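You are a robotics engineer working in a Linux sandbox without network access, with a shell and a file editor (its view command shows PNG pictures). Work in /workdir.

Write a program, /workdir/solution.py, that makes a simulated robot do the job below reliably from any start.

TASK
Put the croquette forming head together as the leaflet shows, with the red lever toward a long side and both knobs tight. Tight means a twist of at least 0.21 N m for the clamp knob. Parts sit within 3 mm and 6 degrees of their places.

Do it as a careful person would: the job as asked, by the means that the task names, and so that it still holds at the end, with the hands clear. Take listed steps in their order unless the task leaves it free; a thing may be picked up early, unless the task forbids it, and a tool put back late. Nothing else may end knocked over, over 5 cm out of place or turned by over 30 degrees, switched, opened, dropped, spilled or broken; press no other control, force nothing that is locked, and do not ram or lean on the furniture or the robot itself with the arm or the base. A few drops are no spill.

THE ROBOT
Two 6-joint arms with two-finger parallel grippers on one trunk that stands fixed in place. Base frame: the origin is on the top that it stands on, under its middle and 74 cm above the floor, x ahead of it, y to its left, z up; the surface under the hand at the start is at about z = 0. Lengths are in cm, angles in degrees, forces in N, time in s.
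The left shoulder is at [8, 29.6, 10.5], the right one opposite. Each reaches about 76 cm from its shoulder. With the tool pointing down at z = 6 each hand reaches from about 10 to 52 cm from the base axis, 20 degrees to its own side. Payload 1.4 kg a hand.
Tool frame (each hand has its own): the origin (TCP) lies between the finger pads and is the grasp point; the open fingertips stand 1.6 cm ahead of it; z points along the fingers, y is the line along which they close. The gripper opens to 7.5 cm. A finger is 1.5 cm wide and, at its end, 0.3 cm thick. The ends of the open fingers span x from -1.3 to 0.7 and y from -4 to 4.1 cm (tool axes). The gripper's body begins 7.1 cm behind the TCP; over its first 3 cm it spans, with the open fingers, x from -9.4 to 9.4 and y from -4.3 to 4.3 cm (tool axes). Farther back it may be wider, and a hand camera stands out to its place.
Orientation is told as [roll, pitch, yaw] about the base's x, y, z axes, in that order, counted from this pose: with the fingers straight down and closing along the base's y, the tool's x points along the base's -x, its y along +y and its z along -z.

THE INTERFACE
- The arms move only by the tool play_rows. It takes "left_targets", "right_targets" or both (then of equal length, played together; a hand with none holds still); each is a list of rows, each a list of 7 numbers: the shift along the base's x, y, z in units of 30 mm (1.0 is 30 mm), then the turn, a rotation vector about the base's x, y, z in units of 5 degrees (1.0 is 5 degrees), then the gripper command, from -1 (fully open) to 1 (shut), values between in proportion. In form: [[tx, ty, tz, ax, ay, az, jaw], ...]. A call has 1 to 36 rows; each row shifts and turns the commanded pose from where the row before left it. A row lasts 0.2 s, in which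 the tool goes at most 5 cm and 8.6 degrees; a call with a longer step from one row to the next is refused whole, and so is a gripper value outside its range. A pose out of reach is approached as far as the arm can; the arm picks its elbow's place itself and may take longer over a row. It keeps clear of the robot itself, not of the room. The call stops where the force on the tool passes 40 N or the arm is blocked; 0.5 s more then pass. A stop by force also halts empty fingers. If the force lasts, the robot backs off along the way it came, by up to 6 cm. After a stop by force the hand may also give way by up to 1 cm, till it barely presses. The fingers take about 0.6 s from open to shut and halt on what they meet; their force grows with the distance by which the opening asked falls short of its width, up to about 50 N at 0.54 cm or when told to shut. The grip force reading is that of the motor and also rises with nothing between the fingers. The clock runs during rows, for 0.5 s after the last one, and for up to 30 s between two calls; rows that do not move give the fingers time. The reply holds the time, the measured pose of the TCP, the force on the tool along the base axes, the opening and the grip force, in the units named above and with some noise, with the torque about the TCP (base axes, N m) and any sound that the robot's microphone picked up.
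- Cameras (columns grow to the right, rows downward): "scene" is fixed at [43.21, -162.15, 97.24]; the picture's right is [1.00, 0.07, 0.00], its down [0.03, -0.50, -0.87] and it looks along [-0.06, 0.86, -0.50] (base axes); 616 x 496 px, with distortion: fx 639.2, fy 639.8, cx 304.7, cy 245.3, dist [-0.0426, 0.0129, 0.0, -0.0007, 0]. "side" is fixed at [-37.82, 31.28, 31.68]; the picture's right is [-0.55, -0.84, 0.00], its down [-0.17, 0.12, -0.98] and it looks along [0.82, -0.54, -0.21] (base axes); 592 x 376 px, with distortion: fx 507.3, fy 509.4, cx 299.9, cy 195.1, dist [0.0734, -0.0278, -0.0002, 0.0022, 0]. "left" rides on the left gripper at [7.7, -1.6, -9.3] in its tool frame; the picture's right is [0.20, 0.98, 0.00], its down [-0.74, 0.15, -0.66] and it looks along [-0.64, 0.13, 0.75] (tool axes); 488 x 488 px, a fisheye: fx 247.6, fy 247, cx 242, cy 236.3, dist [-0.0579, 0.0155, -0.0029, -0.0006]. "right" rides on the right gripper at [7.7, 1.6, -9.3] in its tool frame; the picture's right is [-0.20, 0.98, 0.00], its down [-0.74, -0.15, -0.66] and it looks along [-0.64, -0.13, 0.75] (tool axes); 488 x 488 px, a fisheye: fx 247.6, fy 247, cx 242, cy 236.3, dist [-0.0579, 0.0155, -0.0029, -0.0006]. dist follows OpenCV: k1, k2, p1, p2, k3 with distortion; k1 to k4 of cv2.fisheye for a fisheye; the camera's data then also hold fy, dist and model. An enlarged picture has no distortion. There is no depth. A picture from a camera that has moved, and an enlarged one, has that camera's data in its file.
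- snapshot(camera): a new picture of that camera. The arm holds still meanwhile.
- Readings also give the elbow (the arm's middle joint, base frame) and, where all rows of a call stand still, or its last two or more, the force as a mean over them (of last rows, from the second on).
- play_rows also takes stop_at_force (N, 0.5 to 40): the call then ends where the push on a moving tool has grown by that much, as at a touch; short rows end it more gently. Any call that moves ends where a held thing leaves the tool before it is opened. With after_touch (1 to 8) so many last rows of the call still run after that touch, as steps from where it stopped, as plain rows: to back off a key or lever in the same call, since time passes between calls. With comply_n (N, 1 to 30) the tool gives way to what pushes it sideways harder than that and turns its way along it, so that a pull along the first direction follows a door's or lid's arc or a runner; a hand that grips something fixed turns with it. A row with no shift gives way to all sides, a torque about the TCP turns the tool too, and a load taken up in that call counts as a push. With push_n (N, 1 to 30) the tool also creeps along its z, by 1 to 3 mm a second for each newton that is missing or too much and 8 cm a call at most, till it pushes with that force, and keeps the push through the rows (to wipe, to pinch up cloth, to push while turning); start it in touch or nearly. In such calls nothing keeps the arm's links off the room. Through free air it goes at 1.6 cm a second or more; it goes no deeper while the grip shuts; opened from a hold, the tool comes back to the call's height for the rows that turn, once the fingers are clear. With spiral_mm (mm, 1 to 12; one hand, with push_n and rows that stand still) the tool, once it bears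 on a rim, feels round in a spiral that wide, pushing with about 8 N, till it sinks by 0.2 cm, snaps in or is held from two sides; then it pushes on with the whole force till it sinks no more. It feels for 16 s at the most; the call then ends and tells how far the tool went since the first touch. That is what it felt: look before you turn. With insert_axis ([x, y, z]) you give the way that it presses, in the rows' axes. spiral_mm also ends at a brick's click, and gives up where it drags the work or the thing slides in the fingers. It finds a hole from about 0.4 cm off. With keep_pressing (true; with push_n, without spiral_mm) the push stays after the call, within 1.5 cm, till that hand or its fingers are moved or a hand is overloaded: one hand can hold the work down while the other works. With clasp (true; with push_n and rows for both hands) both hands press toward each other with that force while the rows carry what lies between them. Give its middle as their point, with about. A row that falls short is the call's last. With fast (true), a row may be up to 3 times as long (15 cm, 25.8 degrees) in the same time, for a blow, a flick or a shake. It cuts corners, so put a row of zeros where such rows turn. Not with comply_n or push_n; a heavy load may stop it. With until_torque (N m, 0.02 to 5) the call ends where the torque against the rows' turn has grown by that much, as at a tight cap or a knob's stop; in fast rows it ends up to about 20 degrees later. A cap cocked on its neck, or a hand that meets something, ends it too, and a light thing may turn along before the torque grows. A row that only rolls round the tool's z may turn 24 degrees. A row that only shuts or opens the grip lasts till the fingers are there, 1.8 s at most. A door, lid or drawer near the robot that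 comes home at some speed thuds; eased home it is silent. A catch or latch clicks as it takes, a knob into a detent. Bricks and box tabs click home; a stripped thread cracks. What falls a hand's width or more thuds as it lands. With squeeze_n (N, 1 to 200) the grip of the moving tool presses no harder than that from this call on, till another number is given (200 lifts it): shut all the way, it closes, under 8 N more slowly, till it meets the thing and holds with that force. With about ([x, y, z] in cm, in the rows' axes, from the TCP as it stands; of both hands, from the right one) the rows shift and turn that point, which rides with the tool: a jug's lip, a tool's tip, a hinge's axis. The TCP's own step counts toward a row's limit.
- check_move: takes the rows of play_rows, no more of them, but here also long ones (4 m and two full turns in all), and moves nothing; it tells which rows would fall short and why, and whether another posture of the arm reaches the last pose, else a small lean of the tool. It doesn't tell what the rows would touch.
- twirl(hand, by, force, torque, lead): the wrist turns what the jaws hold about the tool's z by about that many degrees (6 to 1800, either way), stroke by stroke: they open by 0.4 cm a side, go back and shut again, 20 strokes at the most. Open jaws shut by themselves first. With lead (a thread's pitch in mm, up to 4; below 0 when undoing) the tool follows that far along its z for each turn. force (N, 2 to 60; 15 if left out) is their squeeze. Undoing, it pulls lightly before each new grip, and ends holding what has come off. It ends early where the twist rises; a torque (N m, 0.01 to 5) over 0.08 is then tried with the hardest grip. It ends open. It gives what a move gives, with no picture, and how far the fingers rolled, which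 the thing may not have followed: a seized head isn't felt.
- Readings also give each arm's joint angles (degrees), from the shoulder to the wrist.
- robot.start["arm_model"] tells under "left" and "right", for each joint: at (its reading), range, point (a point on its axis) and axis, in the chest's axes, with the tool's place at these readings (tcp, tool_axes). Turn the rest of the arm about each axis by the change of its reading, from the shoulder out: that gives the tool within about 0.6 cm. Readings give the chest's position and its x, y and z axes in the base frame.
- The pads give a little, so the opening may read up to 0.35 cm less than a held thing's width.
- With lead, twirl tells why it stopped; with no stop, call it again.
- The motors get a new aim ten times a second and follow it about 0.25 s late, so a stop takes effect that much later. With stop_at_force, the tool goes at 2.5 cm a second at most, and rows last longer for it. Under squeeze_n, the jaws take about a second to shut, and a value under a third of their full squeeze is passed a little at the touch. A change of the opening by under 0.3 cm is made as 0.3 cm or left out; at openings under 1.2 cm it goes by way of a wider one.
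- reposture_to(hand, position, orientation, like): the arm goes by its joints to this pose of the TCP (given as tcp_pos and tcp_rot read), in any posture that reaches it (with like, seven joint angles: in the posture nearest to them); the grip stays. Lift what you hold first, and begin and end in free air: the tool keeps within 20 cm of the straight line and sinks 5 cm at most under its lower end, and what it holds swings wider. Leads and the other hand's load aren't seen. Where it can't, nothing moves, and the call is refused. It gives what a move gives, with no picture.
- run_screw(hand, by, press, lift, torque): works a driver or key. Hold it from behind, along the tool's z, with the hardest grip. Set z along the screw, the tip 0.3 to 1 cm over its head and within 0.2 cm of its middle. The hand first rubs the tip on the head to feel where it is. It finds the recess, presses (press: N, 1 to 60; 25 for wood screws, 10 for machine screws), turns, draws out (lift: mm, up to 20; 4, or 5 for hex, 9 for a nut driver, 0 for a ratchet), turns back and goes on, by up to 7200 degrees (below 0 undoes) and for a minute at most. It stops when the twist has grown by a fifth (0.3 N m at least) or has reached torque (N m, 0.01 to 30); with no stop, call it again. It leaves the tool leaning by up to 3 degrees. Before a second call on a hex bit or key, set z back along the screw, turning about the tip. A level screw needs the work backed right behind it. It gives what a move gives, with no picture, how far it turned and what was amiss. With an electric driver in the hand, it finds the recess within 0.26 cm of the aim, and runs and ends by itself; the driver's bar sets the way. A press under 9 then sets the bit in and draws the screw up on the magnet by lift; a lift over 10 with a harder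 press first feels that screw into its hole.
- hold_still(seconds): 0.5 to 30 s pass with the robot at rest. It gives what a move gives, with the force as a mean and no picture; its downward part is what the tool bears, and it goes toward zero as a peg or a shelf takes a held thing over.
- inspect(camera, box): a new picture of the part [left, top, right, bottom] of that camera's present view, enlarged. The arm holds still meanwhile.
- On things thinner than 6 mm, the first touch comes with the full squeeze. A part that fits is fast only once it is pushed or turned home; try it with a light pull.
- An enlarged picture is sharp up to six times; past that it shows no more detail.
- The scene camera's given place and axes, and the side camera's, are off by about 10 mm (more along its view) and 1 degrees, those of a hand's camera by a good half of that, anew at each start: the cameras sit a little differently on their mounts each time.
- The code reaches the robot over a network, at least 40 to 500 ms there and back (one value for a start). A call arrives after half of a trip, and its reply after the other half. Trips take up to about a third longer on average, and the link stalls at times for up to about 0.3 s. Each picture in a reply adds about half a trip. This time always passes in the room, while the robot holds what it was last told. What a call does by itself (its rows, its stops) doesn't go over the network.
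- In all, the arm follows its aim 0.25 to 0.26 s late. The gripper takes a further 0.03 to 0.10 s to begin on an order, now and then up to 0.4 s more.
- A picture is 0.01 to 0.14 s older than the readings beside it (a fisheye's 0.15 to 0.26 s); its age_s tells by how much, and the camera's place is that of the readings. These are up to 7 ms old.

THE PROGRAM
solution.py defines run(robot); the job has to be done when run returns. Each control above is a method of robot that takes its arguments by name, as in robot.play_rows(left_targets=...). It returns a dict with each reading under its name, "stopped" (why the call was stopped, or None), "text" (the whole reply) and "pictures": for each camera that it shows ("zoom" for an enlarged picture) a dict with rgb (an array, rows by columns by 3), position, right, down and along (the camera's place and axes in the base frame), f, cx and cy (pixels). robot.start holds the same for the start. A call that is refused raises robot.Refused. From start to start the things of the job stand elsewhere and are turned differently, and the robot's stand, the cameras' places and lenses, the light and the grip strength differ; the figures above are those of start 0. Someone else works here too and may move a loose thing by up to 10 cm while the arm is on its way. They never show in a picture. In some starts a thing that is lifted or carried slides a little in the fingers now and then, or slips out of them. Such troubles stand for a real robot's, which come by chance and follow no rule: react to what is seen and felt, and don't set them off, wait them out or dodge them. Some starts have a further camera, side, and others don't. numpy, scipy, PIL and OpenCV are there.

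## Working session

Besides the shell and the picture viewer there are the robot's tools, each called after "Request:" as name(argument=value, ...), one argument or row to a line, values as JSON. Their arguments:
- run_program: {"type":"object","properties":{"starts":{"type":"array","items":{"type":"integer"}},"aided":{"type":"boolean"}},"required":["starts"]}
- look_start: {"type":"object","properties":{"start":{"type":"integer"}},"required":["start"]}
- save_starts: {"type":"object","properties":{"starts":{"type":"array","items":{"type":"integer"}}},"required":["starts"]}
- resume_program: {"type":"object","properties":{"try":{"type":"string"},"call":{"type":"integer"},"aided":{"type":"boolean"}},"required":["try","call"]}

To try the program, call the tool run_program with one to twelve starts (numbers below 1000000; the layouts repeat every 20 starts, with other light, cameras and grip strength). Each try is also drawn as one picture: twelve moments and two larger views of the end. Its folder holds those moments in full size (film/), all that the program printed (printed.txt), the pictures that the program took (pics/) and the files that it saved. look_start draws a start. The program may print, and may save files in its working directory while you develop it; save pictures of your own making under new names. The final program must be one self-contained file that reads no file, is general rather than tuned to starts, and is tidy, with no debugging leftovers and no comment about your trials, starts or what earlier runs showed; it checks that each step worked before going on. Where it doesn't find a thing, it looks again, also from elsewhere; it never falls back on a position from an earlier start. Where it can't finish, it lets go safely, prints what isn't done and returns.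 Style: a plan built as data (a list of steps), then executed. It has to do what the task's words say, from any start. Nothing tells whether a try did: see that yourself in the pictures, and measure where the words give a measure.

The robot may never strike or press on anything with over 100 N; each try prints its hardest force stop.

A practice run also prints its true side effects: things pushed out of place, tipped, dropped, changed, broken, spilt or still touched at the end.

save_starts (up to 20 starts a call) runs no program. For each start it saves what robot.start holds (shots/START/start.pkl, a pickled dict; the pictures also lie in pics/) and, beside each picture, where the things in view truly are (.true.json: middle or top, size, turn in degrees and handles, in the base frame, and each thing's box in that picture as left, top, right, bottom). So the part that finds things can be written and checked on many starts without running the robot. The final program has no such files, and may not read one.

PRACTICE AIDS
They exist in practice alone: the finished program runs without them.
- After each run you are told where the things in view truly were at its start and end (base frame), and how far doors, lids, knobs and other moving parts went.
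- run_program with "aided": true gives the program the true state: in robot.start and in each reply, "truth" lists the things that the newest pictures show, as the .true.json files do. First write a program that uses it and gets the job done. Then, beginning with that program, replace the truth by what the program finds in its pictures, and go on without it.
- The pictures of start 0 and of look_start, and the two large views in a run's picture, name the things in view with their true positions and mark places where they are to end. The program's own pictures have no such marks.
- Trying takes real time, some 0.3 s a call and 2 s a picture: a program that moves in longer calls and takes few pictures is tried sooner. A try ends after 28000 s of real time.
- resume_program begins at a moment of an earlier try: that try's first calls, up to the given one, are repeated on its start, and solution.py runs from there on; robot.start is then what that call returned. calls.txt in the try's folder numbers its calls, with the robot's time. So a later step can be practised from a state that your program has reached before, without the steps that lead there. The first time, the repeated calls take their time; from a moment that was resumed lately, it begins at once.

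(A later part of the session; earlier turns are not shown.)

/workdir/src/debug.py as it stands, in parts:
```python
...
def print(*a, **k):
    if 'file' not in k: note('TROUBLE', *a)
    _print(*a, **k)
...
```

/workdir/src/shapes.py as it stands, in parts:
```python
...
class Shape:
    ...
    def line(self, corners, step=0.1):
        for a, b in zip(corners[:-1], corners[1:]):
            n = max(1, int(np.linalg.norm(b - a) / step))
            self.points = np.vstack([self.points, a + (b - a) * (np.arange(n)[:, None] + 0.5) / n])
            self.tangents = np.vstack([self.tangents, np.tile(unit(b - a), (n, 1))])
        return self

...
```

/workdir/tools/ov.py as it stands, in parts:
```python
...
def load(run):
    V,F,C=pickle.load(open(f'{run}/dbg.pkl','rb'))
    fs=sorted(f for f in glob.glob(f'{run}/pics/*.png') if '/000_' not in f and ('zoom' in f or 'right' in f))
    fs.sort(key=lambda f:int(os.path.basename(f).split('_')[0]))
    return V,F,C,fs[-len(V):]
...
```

Request:
run_program(
  starts=[89,80,96,83,86,87,94,95,97,98,99,91],
  aided=true,
)

```text
start 89: the program ran to its end; ended at 1580 s after 671 calls; force stops 0; side effects: none; picture: runs/031_start89/film.png
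truly, at the start (base frame, cm): forming head plate middle [42.0, -12.5, 3.6], turned -34.0 degrees; iris jaw middle [15.9, -20.0, 1.5], turned -102.0 degrees; iris jaw middle [18.8, 1.5, 1.5], turned 92.0 degrees; iris jaw middle [42.3, 7.1, 1.5], turned -127.0 degrees; iris jaw middle [9.2, -11.9, 1.5], turned 85.0 degrees; iris jaw middle [28.1, 7.5, 1.5], turned -60.0 degrees; iris jaw middle [21.8, -10.0, 1.5], turned 38.0 degrees; drive ring middle [54.8, -24.8, 1.7], turned 135.0 degrees; bridge plate middle [30.5, -21.7, 0.5], turned -42.0 degrees; dough nozzle middle [61.0, -11.3, 1.7], turned 92.0 degrees; filling tube middle [50.6, -2.7, 2.2], turned -109.0 degrees; spacer sleeve middle [43.4, -32.2, 1.6], turned 106.0 degrees; spacer sleeve middle [50.2, -35.0, 1.6], turned 38.0 degrees; clamp knob middle [27.1, 18.9, 0.9], turned 167.0 degrees; clamp knob middle [24.3, -26.2, 0.9], turned -179.0 degrees; forming head leaflet middle [53.6, 16.9, 13.3], turned -45.0 degrees
truly, at the end (base frame, cm): forming head plate middle [41.9, -12.5, 3.6], turned -34.0 degrees; iris jaw middle [39.0, -11.6, 3.1], turned 145.0 degrees; iris jaw middle [44.2, -10.5, 3.1], turned 27.0 degrees; iris jaw middle [41.3, -9.5, 3.1], turned 86.0 degrees; iris jaw middle [44.9, -13.5, 3.1], turned -33.0 degrees; iris jaw middle [39.7, -14.7, 3.1], turned -154.0 degrees; iris jaw middle [42.6, -15.6, 3.1], turned -94.0 degrees; drive ring middle [43.1, -10.9, 4.7], turned 146.0 degrees; bridge plate middle [42.0, -12.5, 5.3], turned -34.0 degrees; dough nozzle middle [42.0, -12.5, 6.6], turned 63.0 degrees; filling tube middle [42.0, -12.5, 7.5], turned -105.0 degrees; spacer sleeve middle [48.4, -16.8, 3.2], turned 123.0 degrees; spacer sleeve middle [35.5, -8.1, 3.2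], turned 84.0 degrees; clamp knob middle [35.5, -8.1, 6.7], turned 115.0 degrees; clamp knob middle [48.4, -16.8, 6.7], turned 175.0 degrees
The forming head is put together.
calls 671 time 3257 cpu 121 MB 477

start 80: the program ran to its end; ended at 1668 s after 743 calls; force stops 0; side effects: none; picture: runs/031_start80/film.png
truly, at the start (base frame, cm): forming head plate middle [46.4, -19.6, 3.6], turned -47.0 degrees; iris jaw middle [26.9, -16.0, 1.5], turned -10.0 degrees; iris jaw middle [22.2, 13.5, 1.5], turned -157.0 degrees; iris jaw middle [34.5, -26.8, 1.5], turned -51.0 degrees; iris jaw middle [19.4, -24.0, 1.5], turned -50.0 degrees; iris jaw middle [37.2, -5.9, 1.5], turned -114.0 degrees; iris jaw middle [17.6, 3.3, 1.5], turned 127.0 degrees; drive ring middle [55.5, -37.0, 1.7], turned 128.0 degrees; bridge plate middle [28.1, -36.5, 0.5], turned -54.0 degrees; dough nozzle middle [63.2, -17.0, 1.7], turned -35.0 degrees; filling tube middle [65.5, -22.4, 2.2], turned -57.0 degrees; spacer sleeve middle [50.6, -8.5, 1.6], turned -139.0 degrees; spacer sleeve middle [44.9, -33.3, 1.6], turned 29.0 degrees; clamp knob middle [38.4, 5.9, 0.9], turned 59.0 degrees; clamp knob middle [26.8, 1.6, 0.9], turned 175.0 degrees; forming head leaflet middle [56.6, 11.5, 13.3], turned -44.0 degrees
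truly, at the end (base frame, cm): forming head plate middle [46.4, -19.6, 3.6], turned -47.0 degrees; iris jaw middle [49.0, -21.2, 3.1], turned -47.0 degrees; iris jaw middle [46.4, -16.5, 3.1], turned 73.0 degrees; iris jaw middle [46.4, -22.8, 3.1], turned -106.0 degrees; iris jaw middle [49.0, -18.1, 3.1], turned 13.0 degrees; iris jaw middle [43.7, -21.2, 3.1], turned -167.0 degrees; iris jaw middle [43.6, -18.0, 3.1], turned 133.0 degrees; drive ring middle [48.0, -18.2, 4.7], turned 133.0 degrees; bridge plate middle [46.4, -19.7, 5.3], turned -47.0 degrees; dough nozzle middle [46.4, -19.7, 6.6], turned 14.0 degrees; filling tube middle [46.3, -19.7, 7.5], turned -89.0 degrees; spacer sleeve middle [41.1, -13.9, 3.2], turned 176.0 degrees; spacer sleeve middle [51.8, -25.3, 3.2], turned 44.0 degrees; clamp knob middle [51.7, -25.3, 6.7], turned -8.0 degrees; clamp knob middle [41.0, -13.9, 6.7], turned 118.0 degrees
The forming head is put together.
calls 743 time 3353 cpu 136 MB 465

start 96: the program ran to its end; ended at 1651 s after 642 calls; force stops 0; side effects: none; picture: runs/031_start96/film.png
truly, at the start (base frame, cm): forming head plate middle [40.2, -13.9, 3.6], turned -56.0 degrees; iris jaw middle [22.9, 20.8, 1.5], turned 160.0 degrees; iris jaw middle [12.4, -4.1, 1.5], turned -13.0 degrees; iris jaw middle [20.3, 0.6, 1.5], turned 136.0 degrees; iris jaw middle [9.5, 4.8, 1.5], turned -46.0 degrees; iris jaw middle [36.4, 9.6, 1.5], turned -3.0 degrees; iris jaw middle [23.3, 9.3, 1.5], turned -138.0 degrees; drive ring middle [55.1, -26.9, 1.7], turned 138.0 degrees; bridge plate middle [34.9, -37.1, 0.5], turned -17.0 degrees; dough nozzle middle [60.7, -10.2, 1.7], turned -95.0 degrees; filling tube middle [47.8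, 2.1, 2.2], turned 97.0 degrees; spacer sleeve middle [24.5, -18.5, 1.6], turned 46.0 degrees; spacer sleeve middle [65.2, -5.5, 1.6], turned 10.0 degrees; clamp knob middle [19.1, -9.3, 0.9], turned 110.0 degrees; clamp knob middle [19.2, -23.5, 0.9], turned 50.0 degrees; forming head leaflet middle [50.6, 20.1, 13.3], turned -46.0 degrees
truly, at the end (base frame, cm): forming head plate middle [40.2, -13.9, 3.6], turned -56.0 degrees; iris jaw middle [40.6, -10.8, 3.1], turned 64.0 degrees; iris jaw middle [39.6, -17.0, 3.1], turned -115.0 degrees; iris jaw middle [37.7, -11.9, 3.1], turned 123.0 degrees; iris jaw middle [43.0, -12.9, 3.1], turned 5.0 degrees; iris jaw middle [42.5, -15.9, 3.1], turned -54.0 degrees; iris jaw middle [37.2, -15.0, 3.1], turned -176.0 degrees; drive ring middle [41.9, -12.8, 4.7], turned 123.0 degrees; bridge plate middle [40.1, -13.9, 5.3], turned -56.0 degrees; dough nozzle middle [40.2, -13.9, 6.6], turned -97.0 degrees; filling tube middle [40.2, -13.9, 7.5], turned 83.0 degrees; spacer sleeve middle [44.6, -20.4, 3.2], turned 14.0 degrees; spacer sleeve middle [35.8, -7.4, 3.2], turned 19.0 degrees; clamp knob middle [44.5, -20.3, 6.7], turned 35.0 degrees; clamp knob middle [35.8, -7.4, 6.7], turned 78.0 degrees
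drive ring over the pegs: something has been moved
The forming head is put together.
calls 642 time 3285 cpu 112 MB 475

start 83: the program ran to its end; ended at 1458 s after 659 calls; force stops 0; side effects: none; picture: runs/031_start83/film.png
truly, at the start (base frame, cm): forming head plate middle [46.1, -14.4, 3.6], turned -117.0 degrees; iris jaw middle [41.5, 8.2, 1.5], turned -30.0 degrees; iris jaw middle [30.3, -9.6, 1.5], turned 81.0 degrees; iris jaw middle [16.9, 11.4, 1.5], turned -27.0 degrees; iris jaw middle [17.4, -2.9, 1.5], turned -142.0 degrees; iris jaw middle [34.1, 2.5, 1.5], turned 74.0 degrees; iris jaw middle [28.4, 10.5, 1.5], turned -120.0 degrees; drive ring middle [54.6, -32.4, 1.7], turned -35.0 degrees; bridge plate middle [26.0, -34.9, 0.5], turned -56.0 degrees; dough nozzle middle [43.8, -41.7, 1.7], turned 77.0 degrees; filling tube middle [15.2, -10.5, 2.2], turned 80.0 degrees; spacer sleeve middle [51.6, -0.4, 1.6], turned -73.0 degrees; spacer sleeve middle [32.0, -26.6, 1.6], turned -62.0 degrees; clamp knob middle [32.1, 16.1, 0.9], turned 51.0 degrees; clamp knob middle [60.8, -18.4, 0.9], turned 67.0 degrees; forming head leaflet middle [53.7, 16.9, 13.3], turned -45.0 degrees
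truly, at the end (base frame, cm): forming head plate middle [46.1, -14.4, 3.6], turned -118.0 degrees; iris jaw middle [48.3, -16.4, 3.1], turned -55.0 degrees; iris jaw middle [49.0, -13.4, 3.1], turned 4.0 degrees; iris jaw middle [45.3, -17.4, 3.1], turned -114.0 degrees; iris jaw middle [43.7, -12.3, 3.1], turned 122.0 degrees; iris jaw middle [46.6, -11.3, 3.1], turned 62.0 degrees; iris jaw middle [43.0, -15.4, 3.1], turned -178.0 degrees; drive ring middle [47.9, -15.4, 4.7], turned 62.0 degrees; bridge plate middle [46.1, -14.3, 5.3], turned 63.0 degrees; dough nozzle middle [46.1, -14.4, 6.6], turned 117.0 degrees; filling tube middle [46.0, -14.4, 7.5], turned 38.0 degrees; spacer sleeve middle [49.7, -7.4, 3.2], turned -78.0 degrees; spacer sleeve middle [42.5, -21.3, 3.2], turned -57.0 degrees; clamp knob middle [42.5, -21.3, 6.7], turned -22.0 degrees; clamp knob middle [49.7, -7.4, 6.7], turned 47.0 degrees
The forming head is put together.
calls 659 time 2996 cpu 113 MB 475

start 86: the program ran to its end; ended at 1697 s after 671 calls; force stops 0; side effects: none; picture: runs/031_start86/film.png
truly, at the start (base frame, cm): forming head plate middle [40.4, -12.4, 3.6], turned -40.0 degrees; iris jaw middle [12.2, 2.5, 1.5], turned 91.0 degrees; iris jaw middle [23.9, -18.6, 1.5], turned 144.0 degrees; iris jaw middle [20.8, 12.0, 1.5], turned -67.0 degrees; iris jaw middle [27.5, -0.6, 1.5], turned 24.0 degrees; iris jaw middle [49.6, -4.7, 1.5], turned 48.0 degrees; iris jaw middle [32.8, 12.6, 1.5], turned -152.0 degrees; drive ring middle [55.0, -28.1, 1.7], turned -112.0 degrees; bridge plate middle [24.8, -32.0, 0.5], turned 32.0 degrees; dough nozzle middle [34.0, -36.3, 1.7], turned 19.0 degrees; filling tube middle [43.3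, 4.6, 2.2], turned -135.0 degrees; spacer sleeve middle [37.6, -26.5, 1.6], turned -47.0 degrees; spacer sleeve middle [49.1, -38.9, 1.6], turned -97.0 degrees; clamp knob middle [62.3, -8.4, 0.9], turned -105.0 degrees; clamp knob middle [18.0, -10.2, 0.9], turned 127.0 degrees; forming head leaflet middle [52.2, 16.5, 13.3], turned -45.0 degrees
truly, at the end (base frame, cm): forming head plate middle [40.4, -12.4, 3.6], turned -40.0 degrees; iris jaw middle [43.2, -13.7, 3.1], turned -40.0 degrees; iris jaw middle [37.5, -11.1, 3.1], turned 139.0 degrees; iris jaw middle [37.8, -14.3, 3.1], turned -161.0 degrees; iris jaw middle [40.7, -15.5, 3.1], turned -100.0 degrees; iris jaw middle [42.9, -10.5, 3.1], turned 20.0 degrees; iris jaw middle [40.0, -9.2, 3.1], turned 79.0 degrees; drive ring middle [39.0, -14.1, 4.7], turned -40.0 degrees; bridge plate middle [40.4, -12.4, 5.3], turned -41.0 degrees; dough nozzle middle [40.3, -12.4, 6.6], turned 58.0 degrees; filling tube middle [40.3, -12.5, 7.5], turned -150.0 degrees; spacer sleeve middle [46.4, -17.4, 3.2], turned -62.0 degrees; spacer sleeve middle [34.4, -7.3, 3.2], turned -42.0 degrees; clamp knob middle [34.4, -7.3, 6.7], turned -146.0 degrees; clamp knob middle [46.3, -17.4, 6.7], turned 63.0 degrees
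jaw 5 on its pin: something has been moved
The forming head is put together.
calls 671 time 3332 cpu 124 MB 469

start 87: the program ran to its end; ended at 1938 s after 770 calls; force stops 0; side effects: none; picture: runs/031_start87/film.png
truly, at the start (base frame, cm): forming head plate middle [46.5, -17.2, 3.6], turned -37.0 degrees; iris jaw middle [18.0, -33.2, 1.5], turned -95.0 degrees; iris jaw middle [22.6, -20.8, 1.5], turned -139.0 degrees; iris jaw middle [31.8, 10.6, 1.5], turned -103.0 degrees; iris jaw middle [30.3, -11.4, 1.5], turned -156.0 degrees; iris jaw middle [61.3, -11.6, 1.5], turned -135.0 degrees; iris jaw middle [40.0, -1.7, 1.5], turned -40.0 degrees; drive ring middle [62.9, -34.0, 1.7], turned -100.0 degrees; bridge plate middle [37.6, -29.9, 0.5], turned -44.0 degrees; dough nozzle middle [66.3, -16.4, 1.7], turned -114.0 degrees; filling tube middle [55.0, -4.4, 2.2], turned 3.0 degrees; spacer sleeve middle [36.4, -36.7, 1.6], turned 129.0 degrees; spacer sleeve middle [46.2, -41.8, 1.6], turned -120.0 degrees; clamp knob middle [30.9, -0.2, 0.9], turned -65.0 degrees; clamp knob middle [52.4, -43.5, 0.9], turned -62.0 degrees; forming head leaflet middle [58.4, 11.7, 13.3], turned -44.0 degrees
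truly, at the end (base frame, cm): forming head plate middle [46.5, -17.2, 3.6], turned -37.0 degrees; iris jaw middle [48.9, -15.3, 3.1], turned 24.0 degrees; iris jaw middle [44.1, -19.3, 3.1], turned -157.0 degrees; iris jaw middle [49.4, -18.4, 3.1], turned -36.0 degrees; iris jaw middle [43.6, -16.2, 3.1], turned 143.0 degrees; iris jaw middle [46.0, -14.2, 3.1], turned 83.0 degrees; iris jaw middle [47.0, -20.4, 3.1], turned -96.0 degrees; drive ring middle [47.8, -15.6, 4.7], turned 142.0 degrees; bridge plate middle [46.5, -17.3, 5.3], turned -37.0 degrees; dough nozzle middle [46.6, -17.3, 6.6], turned -148.0 degrees; filling tube middle [46.6, -17.3, 7.5], turned -4.0 degrees; spacer sleeve middle [52.8, -21.9, 3.2], turned 143.0 degrees; spacer sleeve middle [40.3, -12.5, 3.2], turned -74.0 degrees; clamp knob middle [52.8, -21.9, 6.7], turned -131.0 degrees; clamp knob middle [40.3, -12.5, 6.7], turned -51.0 degrees
jaw 2 on its pin: something has been moved
The forming head is put together.
calls 770 time 3796 cpu 139 MB 468

start 94: the program ran to its end; ended at 1446 s after 642 calls; force stops 0; side effects: none; picture: runs/031_start94/film.png
truly, at the start (base frame, cm): forming head plate middle [40.7, -14.0, 3.6], turned -48.0 degrees; iris jaw middle [10.0, -7.3, 1.5], turned -150.0 degrees; iris jaw middle [40.8, 7.5, 1.5], turned -17.0 degrees; iris jaw middle [16.2, -23.0, 1.5], turned -10.0 degrees; iris jaw middle [31.3, 10.6, 1.5], turned 46.0 degrees; iris jaw middle [28.4, -3.4, 1.5], turned 170.0 degrees; iris jaw middle [14.1, 2.3, 1.5], turned 153.0 degrees; drive ring middle [57.7, -22.8, 1.7], turned 142.0 degrees; bridge plate middle [27.5, -36.1, 0.5], turned -20.0 degrees; dough nozzle middle [61.8, -8.7, 1.7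], turned -143.0 degrees; filling tube middle [28.0, 17.8, 2.2], turned 114.0 degrees; spacer sleeve middle [44.0, -29.1, 1.6], turned 2.0 degrees; spacer sleeve middle [26.1, -15.8, 1.6], turned 151.0 degrees; clamp knob middle [47.9, -0.3, 0.9], turned 114.0 degrees; clamp knob middle [52.5, -5.3, 0.9], turned 30.0 degrees; forming head leaflet middle [53.0, 18.2, 13.3], turned -45.0 degrees
truly, at the end (base frame, cm): forming head plate middle [40.6, -14.0, 3.6], turned -48.0 degrees; iris jaw middle [40.7, -10.9, 3.1], turned 72.0 degrees; iris jaw middle [40.5, -17.1, 3.1], turned -106.0 degrees; iris jaw middle [43.3, -12.6, 3.1], turned 13.0 degrees; iris jaw middle [43.3, -15.7, 3.1], turned -47.0 degrees; iris jaw middle [38.0, -12.4, 3.1], turned 132.0 degrees; iris jaw middle [37.9, -15.5, 3.1], turned -168.0 degrees; drive ring middle [42.2, -12.6, 4.7], turned 132.0 degrees; bridge plate middle [40.6, -14.0, 5.3], turned -48.0 degrees; dough nozzle middle [40.6, -13.9, 6.6], turned -142.0 degrees; filling tube middle [40.6, -13.9, 7.5], turned 76.0 degrees; spacer sleeve middle [35.4, -8.2, 3.2], turned 33.0 degrees; spacer sleeve middle [45.9, -19.8, 3.2], turned 118.0 degrees; clamp knob middle [45.9, -19.8, 6.7], turned 70.0 degrees; clamp knob middle [35.4, -8.2, 6.7], turned 22.0 degrees
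nozzle in the bridge: something has been moved
The forming head is put together.
calls 642 time 3111 cpu 116 MB 476

start 95: the program ran to its end; ended at 1660 s after 691 calls; force stops 0; side effects: none; picture: runs/031_start95/film.png
truly, at the start (base frame, cm): forming head plate middle [43.6, -24.4, 3.6], turned -40.0 degrees; iris jaw middle [26.4, -42.5, 1.5], turned -179.0 degrees; iris jaw middle [14.4, -2.0, 1.5], turned 19.0 degrees; iris jaw middle [25.8, -23.5, 1.5], turned -139.0 degrees; iris jaw middle [14.1, -25.0, 1.5], turned 54.0 degrees; iris jaw middle [39.2, -3.4, 1.5], turned -169.0 degrees; iris jaw middle [28.7, -15.1, 1.5], turned -148.0 degrees; drive ring middle [58.3, -35.4, 1.7], turned 135.0 degrees; bridge plate middle [36.6, -34.2, 0.5], turned -45.0 degrees; dough nozzle middle [47.3, -9.8, 1.7], turned -25.0 degrees; filling tube middle [25.2, -8.4, 2.2], turned -133.0 degrees; spacer sleeve middle [53.9, -20.7, 1.6], turned -21.0 degrees; spacer sleeve middle [68.1, -38.1, 1.6], turned -116.0 degrees; clamp knob middle [50.5, -15.8, 0.9], turned -22.0 degrees; clamp knob middle [45.1, -44.8, 0.9], turned -153.0 degrees; forming head leaflet middle [54.0, 8.1, 13.3], turned -44.0 degrees
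truly, at the end (base frame, cm): forming head plate middle [43.5, -24.4, 3.6], turned -40.0 degrees; iris jaw middle [46.4, -25.7, 3.1], turned -39.0 degrees; iris jaw middle [43.8, -27.6, 3.1], turned -100.0 degrees; iris jaw middle [41.0, -26.3, 3.1], turned -160.0 degrees; iris jaw middle [43.2, -21.3, 3.1], turned 80.0 degrees; iris jaw middle [46.1, -22.6, 3.1], turned 20.0 degrees; iris jaw middle [40.7, -23.2, 3.1], turned 140.0 degrees; drive ring middle [45.0, -22.9, 4.7], turned 139.0 degrees; bridge plate middle [43.6, -24.5, 5.3], turned -40.0 degrees; dough nozzle middle [43.7, -24.5, 6.6], turned -45.0 degrees; filling tube middle [43.7, -24.5, 7.5], turned -174.0 degrees; spacer sleeve middle [49.5, -29.5, 3.2], turned -30.0 degrees; spacer sleeve middle [37.6, -19.4, 3.2], turned -91.0 degrees; clamp knob middle [37.6, -19.4, 6.7], turned -71.0 degrees; clamp knob middle [49.5, -29.5, 6.7], turned -156.0 degrees
The forming head is put together.
calls 691 time 3181 cpu 116 MB 477

start 97: the program ran to its end; ended at 1651 s after 649 calls; force stops 0; side effects: none; picture: runs/031_start97/film.png
truly, at the start (base frame, cm): forming head plate middle [42.2, -23.0, 3.6], turned -51.0 degrees; iris jaw middle [29.9, -47.2, 1.5], turned 11.0 degrees; iris jaw middle [17.6, -34.4, 1.5], turned -22.0 degrees; iris jaw middle [12.2, -17.5, 1.5], turned -114.0 degrees; iris jaw middle [24.0, -7.5, 1.5], turned -85.0 degrees; iris jaw middle [36.9, -2.1, 1.5], turned -29.0 degrees; iris jaw middle [29.1, 4.2, 1.5], turned 78.0 degrees; drive ring middle [63.2, -28.0, 1.7], turned -45.0 degrees; bridge plate middle [31.0, -29.5, 0.5], turned -48.0 degrees; dough nozzle middle [49.0, -8.9, 1.7], turned -138.0 degrees; filling tube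 middle [42.7, -7.0, 2.2], turned 33.0 degrees; spacer sleeve middle [39.9, -42.5, 1.6], turned 108.0 degrees; spacer sleeve middle [31.8, -39.7, 1.6], turned 43.0 degrees; clamp knob middle [20.3, 7.1, 0.9], turned -58.0 degrees; clamp knob middle [58.2, -15.1, 0.9], turned 44.0 degrees; forming head leaflet middle [53.7, 9.8, 13.3], turned -45.0 degrees
truly, at the end (base frame, cm): forming head plate middle [42.1, -23.0, 3.6], turned -51.0 degrees; iris jaw middle [39.5, -21.3, 3.1], turned 129.0 degrees; iris jaw middle [42.4, -19.9, 3.1], turned 70.0 degrees; iris jaw middle [41.9, -26.2, 3.1], turned -111.0 degrees; iris jaw middle [39.3, -24.4, 3.1], turned -171.0 degrees; iris jaw middle [44.7, -24.9, 3.1], turned -49.0 degrees; iris jaw middle [44.9, -21.7, 3.1], turned 10.0 degrees; drive ring middle [43.7, -21.7, 4.7], turned 129.0 degrees; bridge plate middle [42.1, -23.0, 5.3], turned -51.0 degrees; dough nozzle middle [42.2, -23.0, 6.6], turned -154.0 degrees; filling tube middle [42.2, -23.1, 7.5], turned 13.0 degrees; spacer sleeve middle [37.3, -16.9, 3.2], turned 158.0 degrees; spacer sleeve middle [47.0, -29.0, 3.2], turned 64.0 degrees; clamp knob middle [47.1, -29.0, 6.7], turned -158.0 degrees; clamp knob middle [37.2, -16.9, 6.7], turned 35.0 degrees
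jaw 5 on its pin: something has been moved
drive ring over the pegs: the arm stopped (stopped in row 9 (right hand): the held thing left the tool; the commanded pose is now the measured one)
The forming head is put together.
calls 649 time 3127 cpu 113 MB 472

start 98: the program ran to its end; ended at 1749 s after 728 calls; force stops 0; side effects: none; picture: runs/031_start98/film.png
truly, at the start (base frame, cm): forming head plate middle [39.4, -22.4, 3.6], turned -45.0 degrees; iris jaw middle [20.9, -36.0, 1.5], turned 29.0 degrees; iris jaw middle [35.3, -4.3, 1.5], turned 69.0 degrees; iris jaw middle [10.8, -18.4, 1.5], turned -8.0 degrees; iris jaw middle [23.1, -10.7, 1.5], turned -110.0 degrees; iris jaw middle [11.0, -3.3, 1.5], turned 38.0 degrees; iris jaw middle [30.1, 7.5, 1.5], turned 103.0 degrees; drive ring middle [57.7, -32.3, 1.7], turned -134.0 degrees; bridge plate middle [29.4, -29.1, 0.5], turned -44.0 degrees; dough nozzle middle [62.2, -22.7, 1.7], turned 141.0 degrees; filling tube middle [68.7, -18.5, 2.2], turned -7.0 degrees; spacer sleeve middle [45.8, -33.6, 1.6], turned -23.0 degrees; spacer sleeve middle [49.5, -41.5, 1.6], turned 76.0 degrees; clamp knob middle [46.2, -2.4, 0.9], turned -40.0 degrees; clamp knob middle [51.0, -18.9, 0.9], turned -24.0 degrees; forming head leaflet middle [53.8, 9.8, 13.3], turned -45.0 degrees
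truly, at the end (base frame, cm): forming head plate middle [39.4, -22.4, 3.6], turned -45.0 degrees; iris jaw middle [36.7, -20.9, 3.1], turned 136.0 degrees; iris jaw middle [42.2, -23.9, 3.1], turned -45.0 degrees; iris jaw middle [42.1, -20.8, 3.1], turned 15.0 degrees; iris jaw middle [36.7, -24.1, 3.1], turned -165.0 degrees; iris jaw middle [39.5, -25.6, 3.1], turned -106.0 degrees; iris jaw middle [39.3, -19.3, 3.1], turned 75.0 degrees; drive ring middle [40.9, -20.9, 4.7], turned 136.0 degrees; bridge plate middle [39.4, -22.4, 5.3], turned -45.0 degrees; dough nozzle middle [39.4, -22.5, 6.6], turned 144.0 degrees; filling tube middle [39.4, -22.5, 7.5], turned -6.0 degrees; spacer sleeve middle [33.9, -16.9, 3.2], turned 2.0 degrees; spacer sleeve middle [45.0, -27.9, 3.2], turned 91.0 degrees; clamp knob middle [33.9, -16.9, 6.7], turned -77.0 degrees; clamp knob middle [44.9, -27.9, 6.7], turned -66.0 degrees
jaw 5 on its pin: the arm stopped (it fell short)
second sleeve on its stud: the sleeve is not where it was
The forming head is put together.
calls 728 time 3408 cpu 126 MB 478

start 99: the program ran to its end; ended at 1462 s after 653 calls; force stops 0; side effects: none; picture: runs/031_start99/film.png
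truly, at the start (base frame, cm): forming head plate middle [39.6, -13.5, 3.6], turned -49.0 degrees; iris jaw middle [22.5, -27.3, 1.5], turned -159.0 degrees; iris jaw middle [43.6, 5.2, 1.5], turned 81.0 degrees; iris jaw middle [13.6, -6.3, 1.5], turned -161.0 degrees; iris jaw middle [31.6, 0.6, 1.5], turned 40.0 degrees; iris jaw middle [18.4, 8.6, 1.5], turned 82.0 degrees; iris jaw middle [27.5, 18.1, 1.5], turned 153.0 degrees; drive ring middle [55.3, -25.9, 1.7], turned 134.0 degrees; bridge plate middle [29.7, -33.3, 0.5], turned -131.0 degrees; dough nozzle middle [61.2, -9.1, 1.7], turned -47.0 degrees; filling tube middle [31.0, -20.8, 2.2], turned -77.0 degrees; spacer sleeve middle [39.6, -41.1, 1.6], turned -10.0 degrees; spacer sleeve middle [51.6, -8.5, 1.6], turned -145.0 degrees; clamp knob middle [54.3, -13.0, 0.9], turned -106.0 degrees; clamp knob middle [30.9, -42.7, 0.9], turned -171.0 degrees; forming head leaflet middle [51.6, 19.5, 13.3], turned -45.0 degrees
truly, at the end (base frame, cm): forming head plate middle [39.6, -13.5, 3.6], turned -49.0 degrees; iris jaw middle [36.8, -15.0, 3.1], turned -169.0 degrees; iris jaw middle [42.4, -12.2, 3.1], turned 12.0 degrees; iris jaw middle [37.0, -11.9, 3.1], turned 131.0 degrees; iris jaw middle [39.5, -16.7, 3.1], turned -109.0 degrees; iris jaw middle [42.2, -15.3, 3.1], turned -48.0 degrees; iris jaw middle [39.8, -10.4, 3.1], turned 72.0 degrees; drive ring middle [41.4, -12.2, 4.7], turned 130.0 degrees; bridge plate middle [39.6, -13.6, 5.3], turned 131.0 degrees; dough nozzle middle [39.6, -13.6, 6.6], turned -45.0 degrees; filling tube middle [39.6, -13.6, 7.5], turned -67.0 degrees; spacer sleeve middle [44.7, -19.4, 3.2], turned 3.0 degrees; spacer sleeve middle [34.5, -7.6,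 3.2], turned -135.0 degrees; clamp knob middle [34.5, -7.6, 6.7], turned -105.0 degrees; clamp knob middle [44.7, -19.4, 6.7], turned -157.0 degrees
bridge on the studs: the arm stopped (stopped in row 5 (right hand): the held thing left the tool; the commanded pose is now the measured one)
The forming head is put together.
calls 653 time 3086 cpu 115 MB 472

start 91: the program ran to its end; ended at 1521 s after 603 calls; force stops 0; side effects: none; picture: runs/031_start91/film.png
truly, at the start (base frame, cm): forming head plate middle [40.6, -12.2, 3.6], turned -44.0 degrees; iris jaw middle [18.8, -4.4, 1.5], turned -154.0 degrees; iris jaw middle [50.5, -2.2, 1.5], turned -33.0 degrees; iris jaw middle [15.4, -18.4, 1.5], turned -92.0 degrees; iris jaw middle [16.2, 13.0, 1.5], turned -90.0 degrees; iris jaw middle [28.5, -0.9, 1.5], turned -151.0 degrees; iris jaw middle [26.0, 9.3, 1.5], turned 12.0 degrees; drive ring middle [56.7, -25.8, 1.7], turned 129.0 degrees; bridge plate middle [31.1, -18.8, 0.5], turned -43.0 degrees; dough nozzle middle [35.6, -39.5, 1.7], turned -131.0 degrees; filling tube middle [41.4, 2.4, 2.2], turned -105.0 degrees; spacer sleeve middle [44.3, -31.5, 1.6], turned -84.0 degrees; spacer sleeve middle [23.3, -32.8, 1.6], turned 107.0 degrees; clamp knob middle [28.8, -36.5, 0.9], turned 93.0 degrees; clamp knob middle [58.4, -9.1, 0.9], turned 10.0 degrees; forming head leaflet middle [55.2, 15.7, 13.3], turned -48.0 degrees
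truly, at the end (base frame, cm): forming head plate middle [40.5, -12.2, 3.6], turned -44.0 degrees; iris jaw middle [37.7, -10.7, 3.1], turned 136.0 degrees; iris jaw middle [43.2, -10.5, 3.1], turned 17.0 degrees; iris jaw middle [43.3, -13.6, 3.1], turned -43.0 degrees; iris jaw middle [40.3, -9.1, 3.1], turned 76.0 degrees; iris jaw middle [37.9, -13.9, 3.1], turned -164.0 degrees; iris jaw middle [40.7, -15.3, 3.1], turned -103.0 degrees; drive ring middle [42.1, -10.7, 4.7], turned 136.0 degrees; bridge plate middle [40.5, -12.2, 5.3], turned -44.0 degrees; dough nozzle middle [40.5, -12.2, 6.6], turned -84.0 degrees; filling tube middle [40.6, -12.3, 7.5], turned -123.0 degrees; spacer sleeve middle [46.2, -17.6, 3.2], turned -67.0 degrees; spacer sleeve middle [34.9, -6.8, 3.2], turned 178.0 degrees; clamp knob middle [46.2, -17.6, 6.7], turned 99.0 degrees; clamp knob middle [34.9, -6.8, 6.7], turned 3.0 degrees
The forming head is put together.
calls 603 time 3023 cpu 108 MB 477
```

```bash
cd /workdir && cat > tools/t32.py <<'EOF'
import sys,pickle,glob,numpy as np
np.set_printoptions(precision=1,suppress=True,linewidth=200)
d=pickle.load(open('/workdir/runs/031_start83/dbg.pkl','rb'))
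for c in d[2][::-1]:
    if c[2].get('truth'): print(c[2]['truth']); break
EOF
python3 tools/t32.py | cut -c1-2500; grep -n "fell short" -B14 -A8 runs/031_start98/log.txt | cut -c1-330 | head -70
```

```text
[{'name': 'forming head plate', 'centre': [46.1, -14.4, 3.6], 'size': [19.0, 13.0, 7.2], 'yaw': -118.0, 'tilt': 0, 'foot_top_z': [0.0, 7.2]}, {'name': 'iris jaw', 'centre': [48.3, -16.4, 3.1], 'size': [5.6, 5.5, 3.0], 'yaw': -55.0, 'tilt': 0, 'foot_top_z': [1.6, 4.6]}, {'name': 'iris jaw', 'centre': [49.0, -13.4, 3.1], 'size': [5.6, 5.5, 3.0], 'yaw': 4.0, 'tilt': 0, 'foot_top_z': [1.6, 4.6]}, {'name': 'iris jaw', 'centre': [45.3, -17.4, 3.1], 'size': [5.6, 5.5, 3.0], 'yaw': -114.0, 'tilt': 0, 'foot_top_z': [1.6, 4.6]}, {'name': 'iris jaw', 'centre': [43.7, -12.3, 3.1], 'size': [5.6, 5.5, 3.0], 'yaw': 122.0, 'tilt': 0, 'foot_top_z': [1.6, 4.6]}, {'name': 'iris jaw', 'centre': [46.6, -11.3, 3.1], 'size': [5.6, 5.5, 3.0], 'yaw': 62.0, 'tilt': 0, 'foot_top_z': [1.6, 4.6]}, {'name': 'iris jaw', 'centre': [43.0, -15.4, 3.1], 'size': [5.6, 5.5, 3.0], 'yaw': -178.0, 'tilt': 0, 'foot_top_z': [1.6, 4.6]}, {'name': 'drive ring', 'centre': [47.9, -15.4, 4.7], 'size': [11.2, 15.5, 3.4], 'yaw': 62.0, 'tilt': 0, 'foot_top_z': [3.0, 6.4]}, {'name': 'bridge plate', 'centre': [46.1, -14.3, 5.3], 'size': [18.8, 5.6, 1.0], 'yaw': 63.0, 'tilt': 0, 'foot_top_z': [4.8, 5.8]}, {'name': 'dough nozzle', 'centre': [46.1, -14.4, 6.6], 'size': [4.0, 4.0, 3.4], 'yaw': 117.0, 'tilt': 0, 'foot_top_z': [4.9, 8.3]}, {'name': 'filling tube', 'centre': [46.0, -14.4, 7.5], 'size': [2.4, 2.4, 4.4], 'yaw': 38.0, 'tilt': 0, 'foot_top_z': [5.3, 9.7]}, {'name': 'spacer sleeve', 'centre': [49.7, -7.4, 3.2], 'size': [1.8, 1.7, 3.2], 'yaw': -78.0, 'tilt': 0, 'foot_top_z': [1.6, 4.8]}, {'name': 'spacer sleeve',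 'centre': [42.5, -21.3, 3.2], 'size': [1.8, 1.7, 3.2], 'yaw': -57.0, 'tilt': 0, 'foot_top_z': [1.6, 4.8]}, {'name': 'clamp knob', 'centre': [42.5, -21.3, 6.7], 'size': [3.0, 3.0, 1.8], 'yaw': -22.0, 'tilt': 0, 'foot_top_z': [5.8, 7.6]}, {'name': 'clamp knob', 'centre': [49.7, -7.4, 6.7], 'size': [3.0, 3.0, 1.8], 'yaw': 47.0, 'tilt': 0, 'foot_top_z': [5.8, 7.6]}]
149- 146  688   MISS 0.036 [-0.02 -0.03 -0.13 -0.24 -0.06 -0.04]
150- 146  688   level [-0.02 -0.03  1.67 -0.24 -0.06 -0.04] [ 0.9 -0.1 -0.6]
151- 147  691   level [ 0.01 -0.    0.67 -0.01 -0.25 -0.04] [0.9 0.9 0.6]
152- 147  691   insert
153- 147  691   level [ 0.01 -0.    0.67 -0.01 -0.25 -0.04] [0.9 0.9 0.6]
154- 148  694   level [-0.03  0.03  0.04  0.07 -0.32 -0.04] [0.6 0.  0.8]
155- 150  699   check
156- 151  700    fit v58 plate share 0.67 n 700 [ 0.07  0.01  0.16  0.49 -0.42  0.14]
157- 151  700    fit v58 jaw share 0.72 n 273 [ 0.02  0.06 -0.03  0.1   0.05 -0.4 ]
158- 151  700 STEP 4 jaw 5 on its pin 
159- 151  701   pick jaw cost 0.5 az/r [61.42 12.95] q [ 48. -25. 146.  62.  87.  52.] lean 0
160- 155  709    fit v60 jaw share 0.76 n 442 [ 0.05  0.09  0.18 -0.29  0.76  0.16]
161- 156  711 TEXT ["right hand out of reach, approached as far as the arm can: row 3 (row 3: the arm would meet the robot's body; short by 0.5 cm and 0.0 degrees)"]
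162- 156  711   FORGET jaw [ 12.25 -18.54   0.18]
163: 156  711 TROUBLE jaw 5 on its pin: the arm stopped (it fell short)
164- 156  711 STEP 4 jaw 5 on its pin AGAIN
165- 161  721 REPLATE [ 0.02 -0.03  0.    0.    0.   -0.03]
166- 161  721 SEARCH [ 11.7  -18.16   7.48]
167- 167  735   part jaw [ 12.19 -18.67] -9
168- 167  735 SEARCHED []
169- 167  735   pick jaw cost 0.9 az/r [61.31 12.9 ] q [ 54. -21. 144.  60.  87.  28.] lean 0
170- 170  741    fit v66 jaw share 0.77 n 433 [-0.    0.23  0.26  0.17  0.79  0.53]
171- 171  745    settle [ 0.01 -0.03 -0.1  -0.19  0.28 -0.18] [ 0.  -0.2 -0.4] q [ 53. -22. 138.  66.  86.  27.] cmd-q [ 0.2 -0.3 -0.1  0.1  0.1  0.1]
```

```bash
cd /workdir && cat > tools/t32.py <<'EOF'
import sys,pickle,glob,re,numpy as np
np.set_printoptions(precision=1,suppress=True,linewidth=200)
wrap=lambda a,p:(a+p/2)%p-p/2
def state(truth):
    pl=[t for t in truth if 'plate' in t['name'] and 'head' in t['name']]
    if not pl: return None
    pl=pl[0]; y=pl['yaw']; out={}
    for t in truth:
        if t['name']=='iris jaw' and t['centre'][2]>2.8 and t['centre'][2]<3.3 and np.hypot(*np.subtract(t['centre'],pl['centre'])[:2])<4:
            k=int(round((t['yaw']-y)/60))%6; out[k]=wrap(t['yaw']-y,60)
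        if t['name']=='drive ring' and abs(t['centre'][2]-4.7)<0.15: out['r']=wrap(t['yaw']-y,180)
    return out
for run in sys.argv[1:]:
  for f in sorted(glob.glob('/workdir/runs/%s*/dbg.pkl'%run)):
    d=pickle.load(open(f,'rb')); steps={int(l.split()[0]):l.split()[3] for l in open(f.replace('dbg.pkl','log.txt')) if ' STEP ' in l}
    last=None; line=[]; cur=None
    for n,c in enumerate(d[2],1):
        if c[2].get('truth'):
            s=state(c[2]['truth'])
            if s: cur=s
        if n in steps and steps[n] in ('6','7') and cur: line.append('s%s '%steps[n]+' '.join('%2d'%cur.get(k,99) for k in (0,1,2,3,4,5,'r')))
    print(f.split('/')[-2], ' | '.join(line[-2:]), '| end',' '.join('%2d'%cur.get(k,99) for k in (0,1,2,3,4,5,'r')) if cur else '')
EOF
python3 tools/t32.py 025 028 031
```

```text
025_start46 s6  0 -1 -1  0  0  0 99 | s7  1  0 -1 -1  0  1  0 | end  1  0 -1 -1  0  1  0
025_start48 s6  0  0  0  1  1  0 99 | s7  2  2  0  0  0  4  0 | end  2 -1 -3 -1  0  4  3
025_start52 s6  0  0  0  0  0  1 99 | s7  1  1  0  0  0  2  0 | end  1  1  0  0  0  2  0
025_start53 s6  0  0  0  0  0  0 99 | s7  1  0  0  0  0  1  0 | end  1  1  0  0  1  1  1
025_start54 s6  0 -1  0  0  1  1 99 | s7  1  1 -1 -1  0  2  0 | end  1  1 -1 -1 -1  1  3
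025_start55 s6  1  0  0  0  0  0 99 | s7  1  1 -1  0  0  0 -1 | end -2 -3 -4 -2 -1  0  1
025_start56 s6  1  0  0  1  0  0 99 | s7  1  1  0  0 -1  0  0 | end  1  1  0  0 -1  0  0
025_start57 s6 -1  1  0  0  0  1 99 | s7  0  0 -1 -1  0  1  1 | end  0  0 -1  0  0  1  1
025_start58 s6  0  0  0  0 -1  0 99 | s7  0  0  0  0 -1  0  1 | end  0  0  0  1 -1  0  1
025_start59 s6  0  0  0  0  0  1 99 | s7  0  0  0  0  0  1  0 | end  0  0  0  0  0  1  0
025_start63 s6  1  0 -1 -2  0 -1 99 | s7  1  1  0 -3 -1 -1  0 | end  2  2  1 -2  0  0  1
025_start67 s6  0  0  0  1  0  1 99 | s7  1  1  0 -1  0  2 -1 | end  1  1  0 -1  0  2 -1
028_start60 s6  0  0  0  1  1  1 99 | s7  1  1  0  0  1  1  1 | end  1  1  0  0  1  1  1
028_start61 s6 -1  0  0  0  0  0 99 | s7  0  0 -1 -1  0  0  0 | end  0  1 -1  0  0  1  0
028_start62 s6  1  0  0  0  0  1 99 | s7  3  3  1  0  0  0 -1 | end  4  4  1  0  0  1  0
028_start64 s6  0  1  0  1  0  0 99 | s7  2  1  0  0  0  1  0 | end  1  0 -1 -1 -1  0 -1
028_start65 s6 -1  1 -1  0 -1  0 99 | s7  0  1  0  0 -1  0 -1 | end  0  1  0  0 -1  0 -1
028_start69 s6 -1  0  1  2  1  0 99 | s7  0 -1  0  0  1  0  0 | end  0  0  1  1  2  1  1
028_start70 s6  0 -1 -1  0  0  0 99 | s7  0 -1 -1  0  0  0  0 | end  0  0 -1  0  0  0  0
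028_start71 s6  1  0  0  1  1  1 99 | s7  1  0  0  0  1  1  1 | end  1  0  0  1  1  1  1
028_start72 s6  0  1  0  1  0  1 99 | s7  1  0  0  0  0  1  0 | end  1  0  0  0  0  1  0
028_start73 s6  0  0  1  1  0  1 99 | s7  1  0  0  0  0  1  1 | end  1  0  0  0  0  2  1
028_start76 s6  0  0  1  0  1  0 99 | s7  1  0  0  0  1  1  0 | end  1  0  0  0  1  1  0
028_start88 s6  1  0  0  1  0  0 99 | s7  2  0 -1  0  0  1  0 | end  2  0 -1 -1  0  1  0
031_start80 s6  0  0  0  0  1  0 99 | s7  1  0  0  0  0  1  0 | end  0  0  0  0  0  1  0
031_start83 s6  0  0  0  0 -1 -1 99 | s7  3  2  1 -1 -1 -1 -1 | end  4  3  2  0  0  0  0
031_start86 s6  0  0  0  0 -1  0 99 | s7  0  0 -1  0 -1  0  0 | end  0  0 -1 -1 -1  0  0
031_start87 s6  0  1  0  1  1  1 99 | s7  1  1  0  0  0  1  0 | end  1  1  0  0  0  1 -1
031_start89 s6  0  0  0  0  0  0 99 | s7  1  1  0 -1  0  0  0 | end  1  1  0 -1  0  0  0
031_start91 s6  0  1  0  0  0  1 99 | s7  1  1  0  0  0  1  0 | end  1  1  0  0  0  1  0
031_start94 s6  0  0  0  1  0  2 99 | s7  1  1  0  0 -1  2  0 | end  1  1  0  0  0  2  0
031_start95 s6  0  0  0  0  0  0 99 | s7  1  0  0  0  0  0 -1 | end  1  0  0  0  0  0 -1
031_start96 s6  0  0  1  0  0  0 99 | s7  2  1  0 -1  0  1 -1 | end  2  1  0 -1  0  1 -1
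031_start97 s6  1  0  0  0  0  1 99 | s7  2  1  1 -1  0  0  0 | end  2  1  1  0  0  0  0
031_start98 s6  0  0  0  1  0 -1 99 | s7  0  0  0  1  0 -1  1 | end  0  0  0  1  0 -1  1
031_start99 s6 -1 -1  0  0  0  0 99 | s7  1  1  1  0  0  0 -1 | end  1  1  1  0  0  0 -1
```

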